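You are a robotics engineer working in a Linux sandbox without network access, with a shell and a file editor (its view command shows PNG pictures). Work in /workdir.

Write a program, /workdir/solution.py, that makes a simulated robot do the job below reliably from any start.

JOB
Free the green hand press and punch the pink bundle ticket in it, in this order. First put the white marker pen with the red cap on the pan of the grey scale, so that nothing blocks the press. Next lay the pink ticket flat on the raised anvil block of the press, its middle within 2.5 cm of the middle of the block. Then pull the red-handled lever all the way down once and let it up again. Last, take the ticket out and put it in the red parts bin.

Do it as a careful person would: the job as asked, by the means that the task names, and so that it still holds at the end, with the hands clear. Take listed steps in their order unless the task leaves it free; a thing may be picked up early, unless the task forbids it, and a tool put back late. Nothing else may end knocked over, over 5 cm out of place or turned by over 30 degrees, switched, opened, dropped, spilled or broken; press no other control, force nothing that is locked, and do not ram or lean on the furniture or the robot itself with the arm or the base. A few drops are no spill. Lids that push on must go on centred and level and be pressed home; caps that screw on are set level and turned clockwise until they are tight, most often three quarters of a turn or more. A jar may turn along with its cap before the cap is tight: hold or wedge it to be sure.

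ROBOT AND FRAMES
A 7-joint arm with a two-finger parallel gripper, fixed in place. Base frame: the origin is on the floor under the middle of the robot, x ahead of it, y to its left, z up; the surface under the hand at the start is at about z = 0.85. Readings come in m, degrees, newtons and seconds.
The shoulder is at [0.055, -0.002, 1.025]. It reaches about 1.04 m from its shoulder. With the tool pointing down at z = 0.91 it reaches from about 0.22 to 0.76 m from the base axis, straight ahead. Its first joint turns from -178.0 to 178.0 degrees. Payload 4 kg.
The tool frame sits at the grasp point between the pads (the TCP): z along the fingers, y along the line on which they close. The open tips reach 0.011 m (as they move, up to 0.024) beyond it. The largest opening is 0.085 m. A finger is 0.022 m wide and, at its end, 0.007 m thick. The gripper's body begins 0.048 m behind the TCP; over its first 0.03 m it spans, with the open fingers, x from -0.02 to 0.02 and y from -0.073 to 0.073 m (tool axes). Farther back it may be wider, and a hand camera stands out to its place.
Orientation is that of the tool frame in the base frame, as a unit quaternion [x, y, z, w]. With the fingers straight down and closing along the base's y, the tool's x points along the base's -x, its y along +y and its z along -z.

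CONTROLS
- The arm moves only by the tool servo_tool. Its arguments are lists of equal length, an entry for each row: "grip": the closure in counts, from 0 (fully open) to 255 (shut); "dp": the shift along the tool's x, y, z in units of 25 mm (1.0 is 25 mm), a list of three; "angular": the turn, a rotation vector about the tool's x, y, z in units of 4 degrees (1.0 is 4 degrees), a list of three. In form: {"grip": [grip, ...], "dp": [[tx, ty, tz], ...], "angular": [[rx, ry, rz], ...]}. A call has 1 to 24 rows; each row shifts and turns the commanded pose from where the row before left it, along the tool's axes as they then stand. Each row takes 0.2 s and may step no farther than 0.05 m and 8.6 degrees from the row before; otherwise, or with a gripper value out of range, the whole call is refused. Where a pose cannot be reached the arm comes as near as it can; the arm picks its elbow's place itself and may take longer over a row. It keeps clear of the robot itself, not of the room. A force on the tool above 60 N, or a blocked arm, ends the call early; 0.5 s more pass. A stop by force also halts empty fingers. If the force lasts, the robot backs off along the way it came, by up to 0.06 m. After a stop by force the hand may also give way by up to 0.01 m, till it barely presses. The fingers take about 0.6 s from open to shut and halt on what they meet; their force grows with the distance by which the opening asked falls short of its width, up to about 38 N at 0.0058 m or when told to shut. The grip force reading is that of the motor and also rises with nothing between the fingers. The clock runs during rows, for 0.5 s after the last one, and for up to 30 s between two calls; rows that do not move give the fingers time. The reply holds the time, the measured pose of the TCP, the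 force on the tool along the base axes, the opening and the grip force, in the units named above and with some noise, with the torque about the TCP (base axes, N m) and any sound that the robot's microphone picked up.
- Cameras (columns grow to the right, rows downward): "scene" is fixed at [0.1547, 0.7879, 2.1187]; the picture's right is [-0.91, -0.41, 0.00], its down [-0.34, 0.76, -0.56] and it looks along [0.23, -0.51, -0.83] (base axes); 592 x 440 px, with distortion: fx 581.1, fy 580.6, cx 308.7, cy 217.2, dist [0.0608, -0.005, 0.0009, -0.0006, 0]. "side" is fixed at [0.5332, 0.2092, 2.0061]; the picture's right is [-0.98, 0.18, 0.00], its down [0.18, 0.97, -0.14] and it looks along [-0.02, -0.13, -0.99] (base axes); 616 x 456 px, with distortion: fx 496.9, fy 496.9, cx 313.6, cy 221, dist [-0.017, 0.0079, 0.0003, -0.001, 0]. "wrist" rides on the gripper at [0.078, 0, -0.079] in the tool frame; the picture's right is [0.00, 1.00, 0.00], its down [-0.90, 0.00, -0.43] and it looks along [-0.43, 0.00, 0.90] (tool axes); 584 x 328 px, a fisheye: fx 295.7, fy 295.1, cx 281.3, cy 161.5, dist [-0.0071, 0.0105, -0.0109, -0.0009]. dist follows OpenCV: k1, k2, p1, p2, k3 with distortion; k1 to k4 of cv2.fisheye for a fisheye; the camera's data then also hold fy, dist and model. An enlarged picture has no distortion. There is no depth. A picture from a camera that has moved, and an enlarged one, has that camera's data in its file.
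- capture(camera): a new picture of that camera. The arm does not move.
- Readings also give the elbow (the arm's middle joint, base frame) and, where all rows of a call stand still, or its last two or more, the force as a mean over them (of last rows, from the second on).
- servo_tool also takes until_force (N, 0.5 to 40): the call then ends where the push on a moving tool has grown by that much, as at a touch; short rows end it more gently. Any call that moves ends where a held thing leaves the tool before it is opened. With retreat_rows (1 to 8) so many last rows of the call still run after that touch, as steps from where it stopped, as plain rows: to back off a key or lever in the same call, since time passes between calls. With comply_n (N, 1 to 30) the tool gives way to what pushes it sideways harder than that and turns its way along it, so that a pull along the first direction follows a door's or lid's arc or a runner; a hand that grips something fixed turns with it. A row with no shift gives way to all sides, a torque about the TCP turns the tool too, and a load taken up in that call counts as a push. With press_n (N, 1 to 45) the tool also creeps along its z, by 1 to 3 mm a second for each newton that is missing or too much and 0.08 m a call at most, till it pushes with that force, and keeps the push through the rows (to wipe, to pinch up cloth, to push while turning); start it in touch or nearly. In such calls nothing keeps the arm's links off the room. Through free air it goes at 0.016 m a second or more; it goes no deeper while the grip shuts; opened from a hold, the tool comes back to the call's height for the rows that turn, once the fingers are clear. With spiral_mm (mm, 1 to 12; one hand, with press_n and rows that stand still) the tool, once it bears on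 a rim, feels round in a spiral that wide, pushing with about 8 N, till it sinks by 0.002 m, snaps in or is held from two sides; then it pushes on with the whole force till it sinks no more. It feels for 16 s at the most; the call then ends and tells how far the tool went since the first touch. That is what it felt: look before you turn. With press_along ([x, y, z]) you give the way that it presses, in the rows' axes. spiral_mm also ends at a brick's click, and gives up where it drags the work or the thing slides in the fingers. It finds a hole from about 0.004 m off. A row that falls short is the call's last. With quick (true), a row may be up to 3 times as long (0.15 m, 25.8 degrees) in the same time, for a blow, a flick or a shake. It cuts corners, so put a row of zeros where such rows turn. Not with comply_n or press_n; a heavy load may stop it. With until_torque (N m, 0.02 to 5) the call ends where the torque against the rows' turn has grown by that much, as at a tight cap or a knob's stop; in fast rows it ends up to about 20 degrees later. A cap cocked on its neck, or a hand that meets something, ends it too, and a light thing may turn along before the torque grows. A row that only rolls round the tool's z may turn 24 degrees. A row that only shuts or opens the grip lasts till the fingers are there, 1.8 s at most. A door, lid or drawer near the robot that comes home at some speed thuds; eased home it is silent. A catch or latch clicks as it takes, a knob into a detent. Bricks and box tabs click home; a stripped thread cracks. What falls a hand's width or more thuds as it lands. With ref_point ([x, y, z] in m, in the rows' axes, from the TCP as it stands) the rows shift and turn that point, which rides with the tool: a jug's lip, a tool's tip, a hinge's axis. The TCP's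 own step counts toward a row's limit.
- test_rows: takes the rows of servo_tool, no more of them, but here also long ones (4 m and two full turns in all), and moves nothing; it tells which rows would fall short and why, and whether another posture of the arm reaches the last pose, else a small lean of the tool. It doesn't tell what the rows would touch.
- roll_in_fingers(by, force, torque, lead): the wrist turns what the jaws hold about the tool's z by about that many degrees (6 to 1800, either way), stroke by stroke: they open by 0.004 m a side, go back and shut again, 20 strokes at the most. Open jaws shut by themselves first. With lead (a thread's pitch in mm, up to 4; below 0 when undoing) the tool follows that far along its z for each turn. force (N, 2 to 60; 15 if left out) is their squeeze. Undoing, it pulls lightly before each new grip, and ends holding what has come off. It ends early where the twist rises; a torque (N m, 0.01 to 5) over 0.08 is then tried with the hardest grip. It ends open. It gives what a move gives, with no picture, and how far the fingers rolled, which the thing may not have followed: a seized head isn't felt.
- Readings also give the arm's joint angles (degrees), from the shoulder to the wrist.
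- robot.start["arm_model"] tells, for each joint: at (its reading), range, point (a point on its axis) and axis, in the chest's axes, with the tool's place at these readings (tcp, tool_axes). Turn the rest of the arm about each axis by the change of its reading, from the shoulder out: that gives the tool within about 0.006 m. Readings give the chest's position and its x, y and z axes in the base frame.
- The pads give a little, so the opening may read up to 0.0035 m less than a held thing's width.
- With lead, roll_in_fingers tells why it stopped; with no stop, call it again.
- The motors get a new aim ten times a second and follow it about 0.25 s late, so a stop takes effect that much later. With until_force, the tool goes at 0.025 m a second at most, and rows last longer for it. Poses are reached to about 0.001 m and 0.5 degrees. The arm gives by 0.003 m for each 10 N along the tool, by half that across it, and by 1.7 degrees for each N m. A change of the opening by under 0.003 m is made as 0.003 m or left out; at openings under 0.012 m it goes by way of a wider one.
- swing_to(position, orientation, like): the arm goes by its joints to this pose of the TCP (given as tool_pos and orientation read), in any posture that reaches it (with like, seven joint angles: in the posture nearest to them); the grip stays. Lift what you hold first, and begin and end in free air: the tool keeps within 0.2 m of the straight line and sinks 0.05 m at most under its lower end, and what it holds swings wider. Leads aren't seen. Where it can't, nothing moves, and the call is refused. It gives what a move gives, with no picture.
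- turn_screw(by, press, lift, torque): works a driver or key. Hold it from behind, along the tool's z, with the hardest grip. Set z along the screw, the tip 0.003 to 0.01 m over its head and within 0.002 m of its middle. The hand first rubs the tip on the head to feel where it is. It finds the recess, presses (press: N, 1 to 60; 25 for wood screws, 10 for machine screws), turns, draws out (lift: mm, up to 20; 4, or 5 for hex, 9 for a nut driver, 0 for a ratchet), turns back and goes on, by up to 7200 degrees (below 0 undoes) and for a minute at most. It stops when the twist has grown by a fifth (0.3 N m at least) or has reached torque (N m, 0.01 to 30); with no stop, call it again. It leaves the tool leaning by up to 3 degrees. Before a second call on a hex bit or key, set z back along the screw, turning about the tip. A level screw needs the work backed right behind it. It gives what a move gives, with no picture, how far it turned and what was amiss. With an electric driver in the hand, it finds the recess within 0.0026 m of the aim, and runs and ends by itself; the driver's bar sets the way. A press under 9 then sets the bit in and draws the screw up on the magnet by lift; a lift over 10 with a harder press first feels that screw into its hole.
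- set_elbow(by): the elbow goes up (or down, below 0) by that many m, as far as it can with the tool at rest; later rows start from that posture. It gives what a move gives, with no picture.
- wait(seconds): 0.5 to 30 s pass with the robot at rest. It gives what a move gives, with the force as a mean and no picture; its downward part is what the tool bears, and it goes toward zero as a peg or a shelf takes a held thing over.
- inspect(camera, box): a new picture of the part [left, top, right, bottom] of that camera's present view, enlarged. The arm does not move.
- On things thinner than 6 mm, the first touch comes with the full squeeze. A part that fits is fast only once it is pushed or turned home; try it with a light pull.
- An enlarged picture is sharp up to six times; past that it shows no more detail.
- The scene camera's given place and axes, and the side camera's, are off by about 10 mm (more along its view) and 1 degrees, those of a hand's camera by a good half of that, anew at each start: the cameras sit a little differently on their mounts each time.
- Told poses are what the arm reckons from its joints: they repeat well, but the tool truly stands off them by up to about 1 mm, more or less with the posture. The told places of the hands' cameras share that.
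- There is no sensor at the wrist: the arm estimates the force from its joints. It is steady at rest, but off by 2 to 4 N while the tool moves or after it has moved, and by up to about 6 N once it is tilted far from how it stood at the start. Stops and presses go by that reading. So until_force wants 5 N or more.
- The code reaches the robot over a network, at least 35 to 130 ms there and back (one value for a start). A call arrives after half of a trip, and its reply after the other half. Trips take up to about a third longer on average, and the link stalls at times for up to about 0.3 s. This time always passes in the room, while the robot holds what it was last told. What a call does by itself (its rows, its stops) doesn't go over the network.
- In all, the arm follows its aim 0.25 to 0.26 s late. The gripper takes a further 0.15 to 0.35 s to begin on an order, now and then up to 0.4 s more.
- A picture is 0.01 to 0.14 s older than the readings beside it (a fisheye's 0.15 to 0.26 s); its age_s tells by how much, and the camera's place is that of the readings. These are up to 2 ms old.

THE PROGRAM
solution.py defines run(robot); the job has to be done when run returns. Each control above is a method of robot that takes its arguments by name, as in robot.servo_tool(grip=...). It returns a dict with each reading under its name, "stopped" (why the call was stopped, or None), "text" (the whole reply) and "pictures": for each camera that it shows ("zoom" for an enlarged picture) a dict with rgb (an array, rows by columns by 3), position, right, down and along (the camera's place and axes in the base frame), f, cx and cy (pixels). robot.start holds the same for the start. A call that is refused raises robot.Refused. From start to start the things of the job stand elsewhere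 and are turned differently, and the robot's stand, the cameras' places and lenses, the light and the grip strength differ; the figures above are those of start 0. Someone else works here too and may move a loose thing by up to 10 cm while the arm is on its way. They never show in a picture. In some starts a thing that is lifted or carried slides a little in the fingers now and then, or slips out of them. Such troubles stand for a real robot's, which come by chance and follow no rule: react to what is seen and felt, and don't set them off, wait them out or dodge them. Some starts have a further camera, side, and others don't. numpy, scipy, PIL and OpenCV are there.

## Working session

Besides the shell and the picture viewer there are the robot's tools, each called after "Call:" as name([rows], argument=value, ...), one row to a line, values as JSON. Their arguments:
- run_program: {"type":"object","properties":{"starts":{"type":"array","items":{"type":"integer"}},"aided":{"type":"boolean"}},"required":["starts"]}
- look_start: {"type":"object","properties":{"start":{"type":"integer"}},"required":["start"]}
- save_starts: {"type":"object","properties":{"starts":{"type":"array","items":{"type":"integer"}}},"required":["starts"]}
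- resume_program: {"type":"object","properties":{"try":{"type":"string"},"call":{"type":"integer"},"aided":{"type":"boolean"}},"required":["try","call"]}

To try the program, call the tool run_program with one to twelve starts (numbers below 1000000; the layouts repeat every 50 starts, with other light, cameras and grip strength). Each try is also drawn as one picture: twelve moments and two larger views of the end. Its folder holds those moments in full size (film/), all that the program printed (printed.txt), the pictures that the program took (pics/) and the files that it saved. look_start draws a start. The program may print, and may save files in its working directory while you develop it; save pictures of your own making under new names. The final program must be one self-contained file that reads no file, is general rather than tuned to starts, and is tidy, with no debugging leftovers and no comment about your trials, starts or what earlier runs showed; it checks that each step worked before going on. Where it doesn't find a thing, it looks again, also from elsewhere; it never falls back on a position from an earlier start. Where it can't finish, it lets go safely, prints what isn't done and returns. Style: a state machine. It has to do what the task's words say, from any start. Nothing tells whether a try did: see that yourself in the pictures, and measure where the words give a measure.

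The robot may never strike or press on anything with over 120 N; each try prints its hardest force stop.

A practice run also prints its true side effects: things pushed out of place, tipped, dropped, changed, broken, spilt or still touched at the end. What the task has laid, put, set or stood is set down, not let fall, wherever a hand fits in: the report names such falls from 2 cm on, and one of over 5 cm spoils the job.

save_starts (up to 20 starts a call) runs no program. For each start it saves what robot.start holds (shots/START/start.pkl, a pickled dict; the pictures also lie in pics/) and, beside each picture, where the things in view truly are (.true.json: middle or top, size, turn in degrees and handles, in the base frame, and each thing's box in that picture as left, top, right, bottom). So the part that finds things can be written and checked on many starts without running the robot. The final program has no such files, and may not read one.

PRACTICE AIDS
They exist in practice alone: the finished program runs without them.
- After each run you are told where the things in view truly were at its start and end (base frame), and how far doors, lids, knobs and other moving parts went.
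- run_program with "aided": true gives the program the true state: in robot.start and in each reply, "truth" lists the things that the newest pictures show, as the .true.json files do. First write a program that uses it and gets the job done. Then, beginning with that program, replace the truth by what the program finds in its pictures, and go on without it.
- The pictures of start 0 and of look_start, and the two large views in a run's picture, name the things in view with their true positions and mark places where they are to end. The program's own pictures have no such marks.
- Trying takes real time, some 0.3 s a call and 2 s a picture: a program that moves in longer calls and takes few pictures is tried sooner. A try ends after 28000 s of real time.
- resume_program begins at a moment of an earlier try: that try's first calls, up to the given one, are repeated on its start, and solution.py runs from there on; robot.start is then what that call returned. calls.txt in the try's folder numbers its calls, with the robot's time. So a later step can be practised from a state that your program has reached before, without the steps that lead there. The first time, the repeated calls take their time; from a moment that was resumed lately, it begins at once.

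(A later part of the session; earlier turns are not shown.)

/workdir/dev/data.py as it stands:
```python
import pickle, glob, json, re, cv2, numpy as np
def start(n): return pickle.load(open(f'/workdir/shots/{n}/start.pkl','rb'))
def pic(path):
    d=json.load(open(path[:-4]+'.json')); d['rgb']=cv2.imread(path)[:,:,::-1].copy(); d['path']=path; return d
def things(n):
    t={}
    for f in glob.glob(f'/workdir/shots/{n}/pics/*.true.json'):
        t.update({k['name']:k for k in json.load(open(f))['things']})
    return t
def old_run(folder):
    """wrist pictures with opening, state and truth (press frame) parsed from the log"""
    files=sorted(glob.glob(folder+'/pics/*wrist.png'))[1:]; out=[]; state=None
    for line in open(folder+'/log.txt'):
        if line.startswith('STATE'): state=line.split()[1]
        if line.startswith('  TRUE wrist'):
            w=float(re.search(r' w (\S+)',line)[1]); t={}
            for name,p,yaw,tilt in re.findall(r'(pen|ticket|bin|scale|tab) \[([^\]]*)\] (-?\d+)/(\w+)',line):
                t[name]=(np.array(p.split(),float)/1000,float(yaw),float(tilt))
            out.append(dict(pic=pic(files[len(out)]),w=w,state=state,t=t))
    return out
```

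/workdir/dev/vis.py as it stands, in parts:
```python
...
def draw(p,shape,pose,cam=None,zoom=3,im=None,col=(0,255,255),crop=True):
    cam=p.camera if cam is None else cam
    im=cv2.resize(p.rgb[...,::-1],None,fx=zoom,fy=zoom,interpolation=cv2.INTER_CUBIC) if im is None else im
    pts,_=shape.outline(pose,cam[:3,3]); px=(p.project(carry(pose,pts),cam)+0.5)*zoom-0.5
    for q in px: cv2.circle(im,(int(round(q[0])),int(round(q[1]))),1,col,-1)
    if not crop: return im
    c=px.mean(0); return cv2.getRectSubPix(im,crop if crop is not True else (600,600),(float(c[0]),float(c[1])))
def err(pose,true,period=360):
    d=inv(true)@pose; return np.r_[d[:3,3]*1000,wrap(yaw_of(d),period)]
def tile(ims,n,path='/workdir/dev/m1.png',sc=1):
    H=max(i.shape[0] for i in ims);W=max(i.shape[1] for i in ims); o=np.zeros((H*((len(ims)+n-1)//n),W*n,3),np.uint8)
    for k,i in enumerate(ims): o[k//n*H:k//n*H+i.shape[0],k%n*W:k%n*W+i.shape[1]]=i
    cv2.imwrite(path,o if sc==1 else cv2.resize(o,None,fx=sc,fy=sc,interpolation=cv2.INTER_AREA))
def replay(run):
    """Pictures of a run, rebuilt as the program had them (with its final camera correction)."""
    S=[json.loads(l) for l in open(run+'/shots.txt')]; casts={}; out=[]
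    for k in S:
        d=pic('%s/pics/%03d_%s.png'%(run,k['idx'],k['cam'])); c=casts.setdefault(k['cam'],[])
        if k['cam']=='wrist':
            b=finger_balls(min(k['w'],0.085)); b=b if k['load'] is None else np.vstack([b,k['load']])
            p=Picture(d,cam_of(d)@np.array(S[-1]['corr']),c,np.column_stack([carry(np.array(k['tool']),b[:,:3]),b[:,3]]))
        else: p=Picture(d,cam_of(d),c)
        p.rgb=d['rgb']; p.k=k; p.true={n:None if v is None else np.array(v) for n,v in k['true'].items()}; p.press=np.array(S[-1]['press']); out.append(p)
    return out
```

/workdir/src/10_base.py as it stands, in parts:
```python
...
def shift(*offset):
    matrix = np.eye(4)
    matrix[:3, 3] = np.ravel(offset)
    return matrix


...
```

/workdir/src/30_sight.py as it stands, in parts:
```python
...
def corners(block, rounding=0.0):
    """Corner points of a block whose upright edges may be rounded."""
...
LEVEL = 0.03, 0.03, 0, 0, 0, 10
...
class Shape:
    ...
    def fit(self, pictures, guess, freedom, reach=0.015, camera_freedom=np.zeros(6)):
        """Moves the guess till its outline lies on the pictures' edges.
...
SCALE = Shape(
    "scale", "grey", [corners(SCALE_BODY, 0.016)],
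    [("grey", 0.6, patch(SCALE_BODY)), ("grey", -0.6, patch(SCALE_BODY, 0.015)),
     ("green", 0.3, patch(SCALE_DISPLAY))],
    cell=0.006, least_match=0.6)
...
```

```bash
cd /workdir && sed -n '/STATE give_up/,$p' runs/014_start7/log.txt | cut -c1-170; echo; for s in 2 11 12; do grep -B5 -A9 "did not get" runs/014_start$s/log.txt | cut -c1-150; echo; done; sed -n '/STATE find_pen/,$p' runs/014_start6/log.txt | cut -c1-170
```

```text
STATE give_up call 103 t 198.6
   begin 108 0 of 8 q [-48   8  -6 103   1  70 -48] cpu 0.5
   touch 110 True left 83.4 F [ 0.7 -0.1  0.7]
END t 223.0 calls 112 cpu 20 False False False

   drag 70 [-208.6   83.9   -1.2] -> [-175.   101.5    0. ]
  pic 71 #85 wrist t 131.1 pen [-150 -363   26] -45/36 | ticket [-175   99    1] 90/0 hand [-0.3 -1.6 72.4]
   fit ticket shown 0.885 matched 0.924 at [-175  100    1] yaw 180 tilt 0 ERR [ 0.2 -0.7  0.  -0.1]
STATE pinch_ticket call 71 t 131.1
   begin 74 0 of 6 q [ 50  48   1 104  79  78 119] cpu 0.3
TROUBLE pinch_ticket the fingers did not get the ticket
STATE recover call 77 t 146.7
STATE find_ticket call 80 t 151.1
   begin 84 5 of 104 q [ 4  9  2 96  0 49 -1] cpu 0.2
  pic 85 #100 wrist t 161.2 pen [-150 -363   26] -45/36 | ticket [-153   46    1] 90/0
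   find ticket shown 1.0 matched 1.0 at [-153   47    1] yaw 180 tilt 1 ERR [ 0.  -0.1  0.2 -0. ] cpu 0.2
   fit ticket shown 1.0 matched 1.0 at [-153   47    1] yaw -0 tilt 0 ERR [-0.  -0.2  0.  -0. ]
STATE slide_ticket call 85 t 161.2
   plan cpu 0.2
   begin 88 0 of 2 q [ -7  34  -3  82   2  63 138] cpu 0.1

   drag 117 [-175.3   96.2   -8. ] -> [-175.   101.5    0. ]
  pic 118 #138 wrist t 179.9 pen [-147 -360   27] -135/18 | ticket [-176  100    1] 91/0
   fit ticket shown 0.913 matched 0.926 at [-175  100    1] yaw 1 tilt 0 ERR [-0.5 -0.8  0.   0.3]
STATE pinch_ticket call 118 t 179.9
   begin 121 0 of 6 q [ 99  51  -5  95  75  86 123] cpu 0.3
TROUBLE pinch_ticket the fingers did not get the ticket
STATE recover call 125 t 195.7
STATE find_ticket call 128 t 200.1
   begin 132 5 of 104 q [ 67   8   9  98   6  49 -16] cpu 0.2
  pic 133 #154 wrist t 211.1 pen [-147 -360   27] -135/18 | ticket [-192   50    1] 89/0
   find ticket shown 1.0 matched 1.0 at [-192   50    1] yaw -0 tilt 1 ERR [ 0.2 -0.6 -0.1  0.5] cpu 0.2
   fit ticket shown 1.0 matched 1.0 at [-192   50    1] yaw -0 tilt 0 ERR [ 0.1 -0.7  0.   0.6]
STATE slide_ticket call 133 t 211.1
   plan cpu 0.3
   begin 136 0 of 2 q [ 52  29  -1  91   1  60 126] cpu 0.2

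   drag 71 [-190.9   80.6   -0.5] -> [-175.   101.5    0. ]
  pic 72 #86 wrist t 121.7 pen [-152 -360   27] -45/18 | ticket [-172   99    1] 90/0 hand [-2.2 -2.  72.4]
   fit ticket shown 0.885 matched 0.935 at [-174  101    1] yaw -1 tilt 0 ERR [ 1.5 -2.1  0.  -0.2]
STATE pinch_ticket call 72 t 121.7
   begin 78 0 of 6 q [ 85  57 -19  83 -94 -94 -50] cpu 0.4
TROUBLE pinch_ticket the fingers did not get the ticket
STATE recover call 81 t 143.3
STATE find_ticket call 84 t 147.8
   begin 88 5 of 104 q [ 56  18   0  85   6  52 -14] cpu 0.2
  pic 89 #104 wrist t 159.0 pen [-152 -360   27] -45/18 | ticket [-197   54    1] 92/0
   find ticket shown 1.0 matched 1.0 at [-196   56    7] yaw 2 tilt 2 ERR [-1.  -1.9  6.5  0.5] cpu 0.2
   fit ticket shown 1.0 matched 1.0 at [-196   56    1] yaw 2 tilt 0 ERR [-0.5 -1.3  0.   0.7]
STATE slide_ticket call 89 t 159.0
   plan cpu 0.3
   begin 92 0 of 2 q [ 44  39 -17  74  12  68 122] cpu 0.1

STATE find_pen call 145 t 270.1
   begin 147 5 of 104 q [-33  -7   1 108 -26  75  84] cpu 0.3
  pic 148 #167 wrist t 274.7 
   find pen shown 1.0 matched 0.889 at [-144 -362   42] yaw 45 tilt 20 ERR [ 3.3  1.1 15.9 -0.5] cpu 2.4
   find scale shown 0.976 matched 1.0 at [-162 -363    0] yaw 0 tilt 0 ERR [-0.1  0.   0.  -0.4] cpu 0.3
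   begin 149 21 of 96 q [-21 -23  -5 117 -16  64  68] cpu 0.3
  pic 150 #170 wrist t 279.4 
   find pen shown 1.0 matched 0.91 at [-142 -360   31] yaw 45 tilt 2 ERR [ 0.   1.6  5.5 -0.7] cpu 1.0
STATE pick_pen call 150 t 279.4
   begin 152 32 of 72 q [-10   8  -4 112  -1  60  51] cpu 0.4
  pic 153 #174 wrist t 284.5 
   fit pen shown 1.0 matched 0.764 at [-141 -361   31] yaw 45 tilt 2 ERR [ 0.8  2.6  5.5 -1. ]
   touch 155 False left 0.6 F [-0.8  0.5 -0.8]
   closed 156 0.017
STATE place_pen call 158 t 291.4
   begin 159 0 of 4 q [ -5   8   0 110   0  62  50] cpu 0.2
  pic 160 #182 wrist t 292.4 
   fit scale shown 0.653 matched 0.975 at [-161 -364    0] yaw 0 tilt 0 ERR [ 0.7 -0.6  0.  -0.5]
   touch 162 True left 16.6 F [0.5 0.2 0.7]
  pic 165 #188 wrist t 300.0 
   find pen shown 1.0 matched 0.819 at [-144 -366   19] yaw 44 tilt 3 ERR [ 6.   4.5 -7.2 -1.3] cpu 0.9
STATE find_pen call 165 t 300.0
   begin 168 5 of 104 q [-29  -7   5 108 -25  75  84] cpu 0.5
  pic 169 #193 wrist t 306.7 
   find pen shown 1.0 matched 0.903 at [-144 -365   28] yaw 45 tilt 9 ERR [ 5.5  3.4  2.  -1. ] cpu 2.0
   find scale shown 0.968 matched 1.0 at [-162 -363    0] yaw 0 tilt 0 ERR [-0.3  0.   0.  -0.4] cpu 0.2
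END t 306.7 calls 169 cpu 23 True True True
```

```bash
cd /workdir && cat > /tmp/s4.py <<'EOF'
exec(open('/workdir/dev/vis.py').read())
R=replay('runs/014_start7'); ims=[]
for p in R:
    if p.k['idx'] in (41,45):
        ims+=[draw(p,SCALE,p.true['scale'],zoom=1.5,crop=False), cv2.resize(cv2.cvtColor(np.uint8(np.nan_to_num(p.scores['grey'])*127+128),cv2.COLOR_GRAY2BGR),None,fx=1.5,fy=1.5)]
tile(ims,2,'/tmp/m.png')
EOF
python3 /tmp/s4.py
```

```text
Traceback (most recent call last):
  File "/tmp/s4.py", line 2, in <module>
    R=replay('runs/014_start7'); ims=[]
  File "<string>", line 32, in replay
  File "/workdir/dev/data.py", line 4, in pic
    d=json.load(open(path[:-4]+'.json')); d['rgb']=cv2.imread(path)[:,:,::-1].copy(); d['path']=path; return d
                ~~~~^^^^^^^^^^^^^^^^^^^
FileNotFoundError: [Errno 2] No such file or directory: 'runs/014_start7/pics/003_scene.json'
```

View /tmp/m.png

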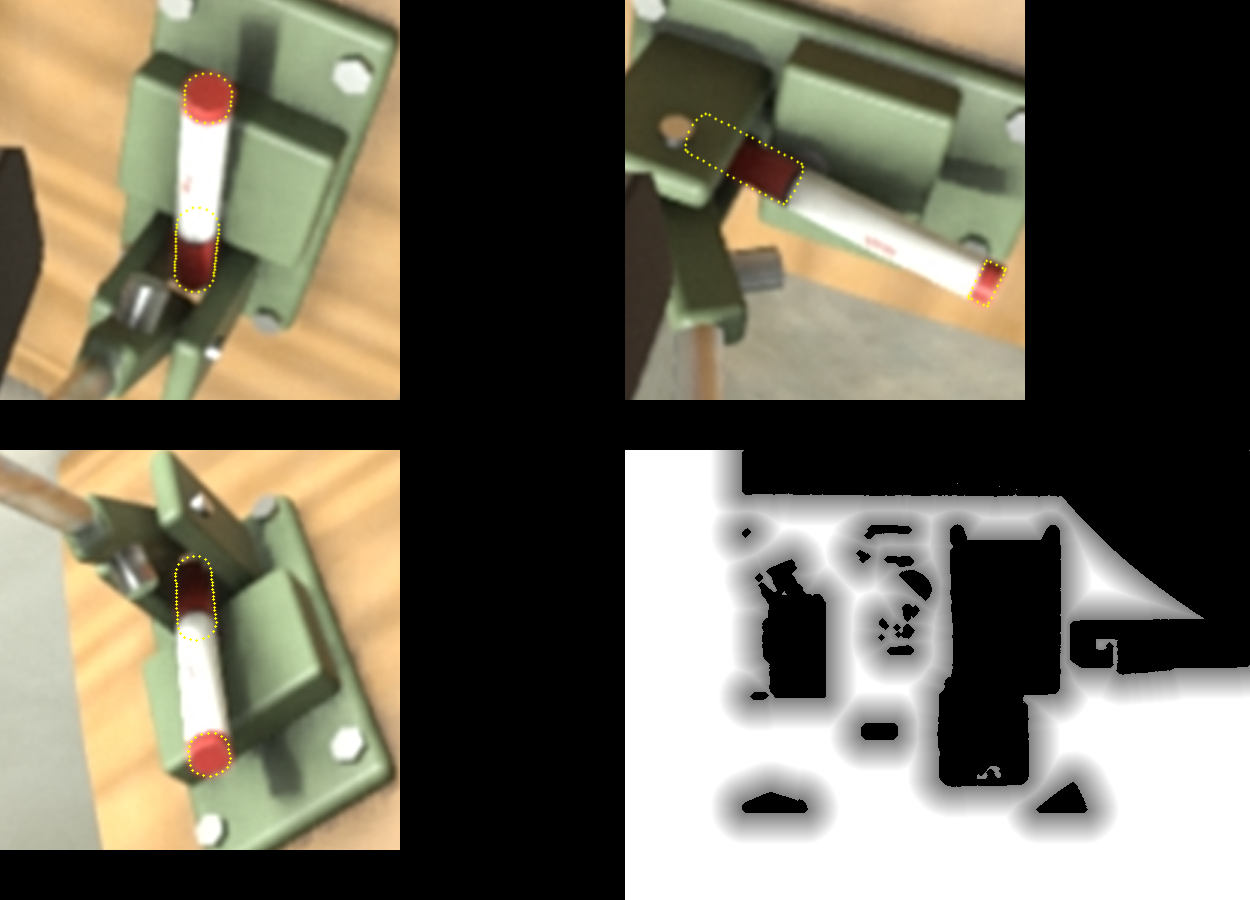

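```bash
cd /workdir && ls runs/014_start7/pics runs/013_start1/pics | tr '\n' ' '; echo; ls runs/014_start2/pics | grep png | tr '\n' ' '; du -sh runs/014_start*| head -3
```

```text
runs/013_start1/pics: 000_scene.json 000_scene.png 000_side.json 000_side.png 000_wrist.json 000_wrist.png 002_scene.json 002_scene.png 007_wrist.json 007_wrist.png 018_wrist.json 018_wrist.png 022_wrist.json 022_wrist.png 026_wrist.json 026_wrist.png 035_wrist.json 035_wrist.png 047_wrist.json 047_wrist.png 053_wrist.json 053_wrist.png 056_scene.json 056_scene.png 058_wrist.json 058_wrist.png 061_wrist.json 061_wrist.png 070_wrist.json 070_wrist.png 080_wrist.json 080_wrist.png 104_wrist.json 104_wrist.png 130_wrist.json 130_wrist.png 147_wrist.json 147_wrist.png 158_wrist.json 158_wrist.png 161_wrist.json 161_wrist.png  runs/014_start7/pics: 000_scene.json 000_scene.png 000_side.json 000_side.png 000_wrist.json 000_wrist.png 002_scene.json 002_scene.png 007_wrist.json 007_wrist.png 017_wrist.json 017_wrist.png 021_wrist.json 021_wrist.png 025_wrist.json 025_wrist.png 034_wrist.json 034_wrist.png 045_wrist.json 045_wrist.png 049_wrist.json 049_wrist.png 053_wrist.json 053_wrist.png 057_wrist.json 057_wrist.png 061_wrist.json 061_wrist.png 065_wrist.json 065_wrist.png 069_wrist.json 069_wrist.png 073_wrist.json 073_wrist.png 077_wrist.json 077_wrist.png 080_wrist.json 080_wrist.png 084_wrist.json 084_wrist.png 088_wrist.json 088_wrist.png 091_wrist.json 091_wrist.png 095_wrist.json 095_wrist.png 099_wrist.json 099_wrist.png 102_wrist.json 102_wrist.png 106_wrist.json 106_wrist.png 109_wrist.json 109_wrist.png 113_wrist.json 113_wrist.png 116_wrist.json 116_wrist.png 120_wrist.json 120_wrist.png 123_wrist.json 123_wrist.png 127_wrist.json 127_wrist.png 130_wrist.json 130_wrist.png 
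000_scene.png 000_side.png 000_wrist.png 002_scene.png 013_wrist.png 023_wrist.png 027_wrist.png 031_wrist.png 038_wrist.png 050_wrist.png 057_wrist.png 059_scene.png 060_side.png 062_wrist.png 072_wrist.png 082_wrist.png 091_wrist.png 109_wrist.png 114_wrist.png 123_wrist.png 146_wrist.png 169_wrist.png 189_wrist.png 193_wrist.png 202_wrist.png 210_wrist.png 226_wrist.png 237_wrist.png 240_wrist.png 11M	runs/014_start10
12M	runs/014_start11
11M	runs/014_start12
```

```bash
cd /workdir && python3 - <<'EOF'
p='dev/vis.py'; s=open(p).read()
s=s.replace("""    for k in S:
        d=pic('%s/pics/%03d_%s.png'%(run,k['idx'],k['cam']));""","""    F=sorted((f for f in glob.glob(run+'/pics/*.png') if '/000_' not in f),key=lambda f:int(f.split('/')[-1].split('_')[0]))
    for k,f in zip(S,F):
        d=pic(f);""")
open(p,'w').write(s)
EOF
python3 /tmp/s4.py
```

```text
(no output)
```

View /tmp/m.png

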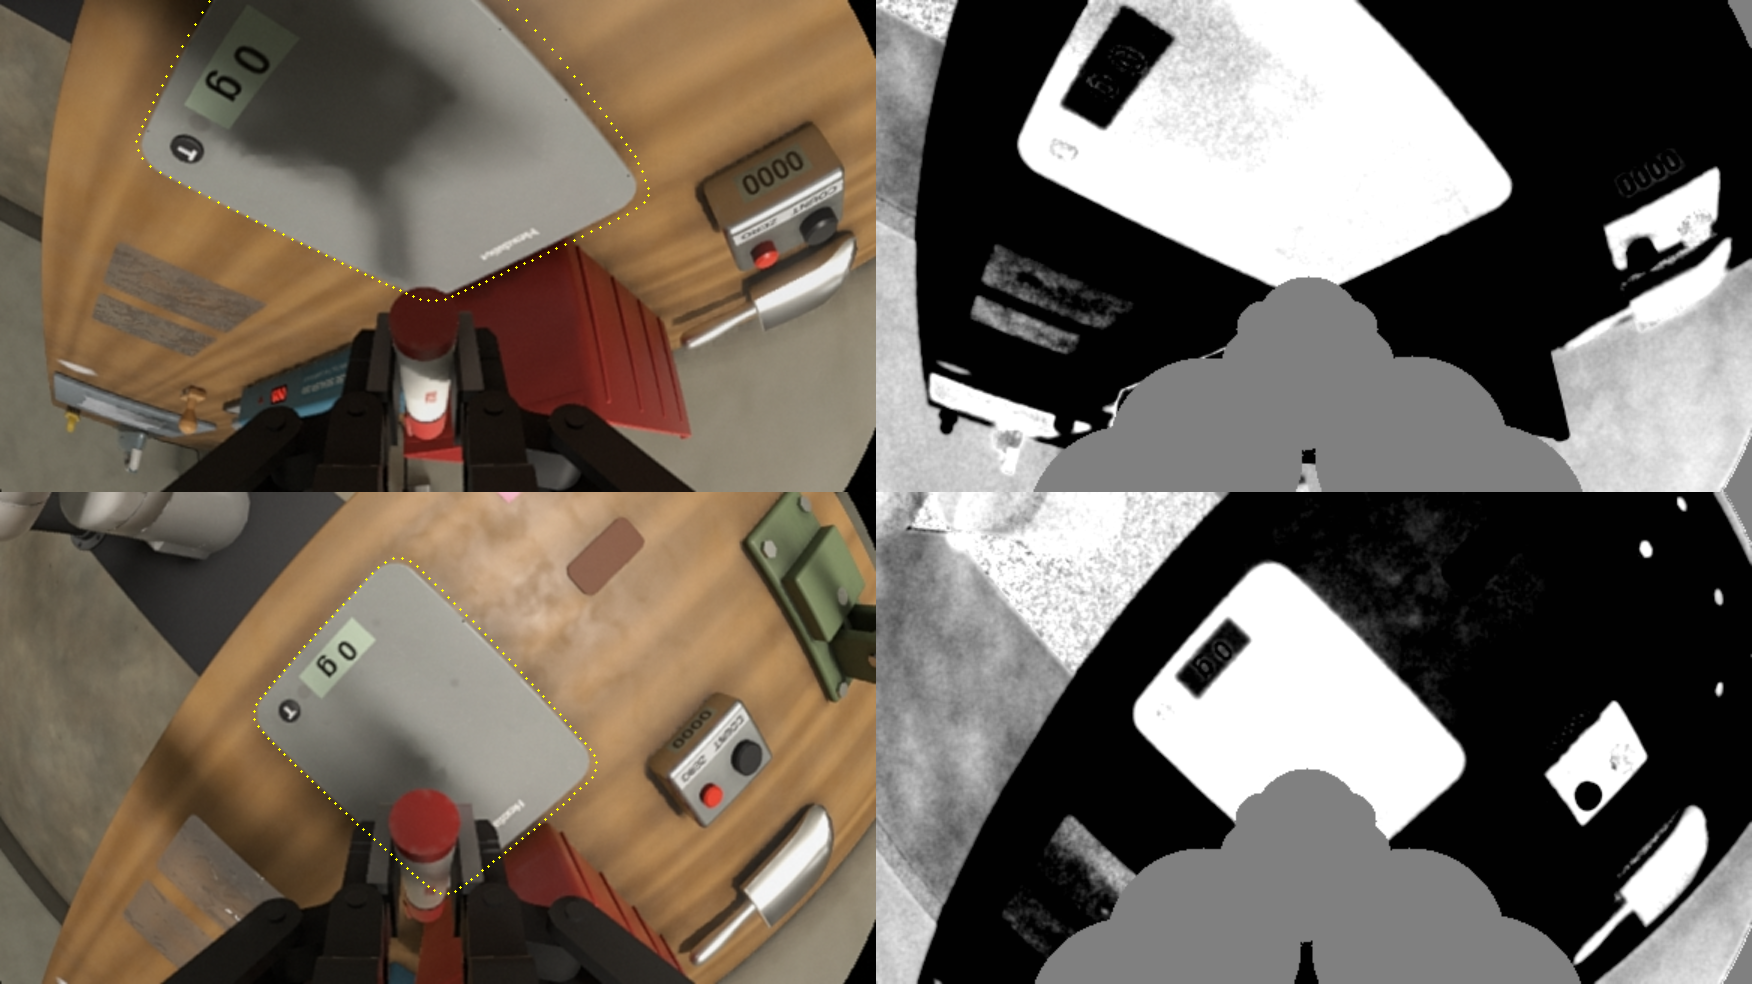

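```bash
cd /workdir && cat > /tmp/s5.py <<'EOF'
exec(open('/workdir/dev/vis.py').read())
P=[]
for n in range(2,14):
    R=replay(f'runs/014_start{n}'); w=[p for p in R if p.k['cam']=='wrist']
    first=[p for p in w if p.k['state']=='place_pen'][0]
    P.append((first,w[2]))
for inset,z0 in ((0,0),(0.002,0),(0.003,0),(0.003,0.015),(0.004,0.015),(0.002,0.015),(0.0025,0.009)):
    SCALE.parts=[corners(((-0.11+inset,-0.085+inset,z0),(0.11-inset,0.085-inset,0.018)),0.016-inset)]
    for j in (0,1):
        F=[SCALE.fit([pp[j]],pp[j].true['scale']@shift(0.002,-0.002,0),LEVEL,0.012) for pp in P]
        E=np.array([err(f.pose,pp[j].true['scale']) for f,pp in zip(F,P)])
        print(inset,z0,j,np.round([100*f.matched for f in F]).astype(int),'mean',E.mean(0)[:2],'max',np.abs(E).max(0)[:2])
EOF
python3 /tmp/s5.py; grep -A7 -m1 "STATE slide" runs/014_start10/log.txt | cut -c1-150;  sed -n '/drag/,+6p' runs/014_start10/log.txt | head -8| cut -c1-150
```

```text
0 0 0 [ 99  74  87  99  96  33 100  97  93  95  96  72] mean [-0.5 -0.3] max [2.2 7.4]
0 0 1 [100 100 100 100 100  98  79 100  99 100  93  95] mean [ 0.4 -1.7] max [4.2 5. ]
0.002 0 0 [97 98 95 97 94 94 97 97 96 98 97 94] mean [-0.9  0.3] max [3.  4.4]
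0.002 0 1 [ 94 100  99 100 100  88  75  90  98 100  76  98] mean [-0.2 -1.2] max [4.6 4.4]
0.003 0 0 [88 98 94 92 92 95 94 94 96 98 97 94] mean [-0.9  0.5] max [3.4 4. ]
0.003 0 1 [ 89 100  93 100  94  82  74  88  96 100  75  90] mean [-0.5 -1. ] max [4.9 4.2]
0.003 0.015 0 [ 88  97  85  92  92  92  94  94  92 100  92  92] mean [-0.6  1.3] max [3.2 4.8]
0.003 0.015 1 [ 97  98  98  98 100  98 100  98  98 100 100  98] mean [0.2 1.4] max [4.3 3.7]
0.004 0.015 0 [67 97 82 56 84 89 71 73 93 98 92 88] mean [-0.2  0.7] max [3.7 4.9]
0.004 0.015 1 [ 93  98  98  97  99  98  98  97  99  98 100  98] mean [0.  1.6] max [4.5 3.9]
0.002 0.015 0 [97 97 88 97 94 92 97 97 93 99 95 89] mean [-0.6  1.1] max [2.8 4.5]
0.002 0.015 1 [ 99  99  97  98 100  98  99  98  99  99 100  98] mean [0.4 1.2] max [4.2 3.5]
0.0025 0.009 0 [ 97  98  90  94  96  95  96  97  98 100  99  92] mean [-0.7  0.9] max [3.1 4.1]
0.0025 0.009 1 [100  99 100 100 100  98  98 100  99 100 100  98] mean [0.2 0.3] max [4.3 2.5]
STATE slide_ticket call 46 t 85.1
   plan cpu 0.3
   begin 48 0 of 2 q [ 53  29  -4  92   2  59 123] cpu 0.1
  pic 49 #60 wrist t 90.8 pen [-149 -360   27] -45/18 | ticket [-233  -48    1] 91/0
   fit ticket shown 0.952 matched 1.0 at [-220    2    1] yaw 0 tilt 0 ERR [-13.4 -49.6   0.   -0.6]
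   touch 52 True left 8.0 F [ 0.7 -0.2  2.3]
   drag 56 [-220.3    2.     0.2] -> [-175.   101.5    0. ]
  pic 57 #69 wrist t 102.6 pen [-149 -360   27] -45/18 | ticket [-241  -78    1] 91/0
   drag 56 [-220.3    2.     0.2] -> [-175.   101.5    0. ]
  pic 57 #69 wrist t 102.6 pen [-149 -360   27] -45/18 | ticket [-241  -78    1] 91/0
   fit ticket shown 0.288 matched 0.0 at [-115  101    1] yaw 30 tilt 0 ERR [-128.6 -177.3    0.    29. ]
STATE find_ticket call 57 t 102.6
   begin 59 39 of 104 q [ 53  21   2  78 -16  70  90] cpu 0.2
  pic 60 #73 wrist t 107.1 pen [-149 -360   27] -45/18 | ticket [-241  -78    1] 91/0
   find ticket shown 0.433 matched 1.0 at [-241  -80   -4] yaw 1 tilt 3 ERR [-0.3  2.2 -4.7 -0.1] cpu 0.2
   drag 71 [-242.4  -76.5    0.7] -> [-225.    51.5    0. ]
```

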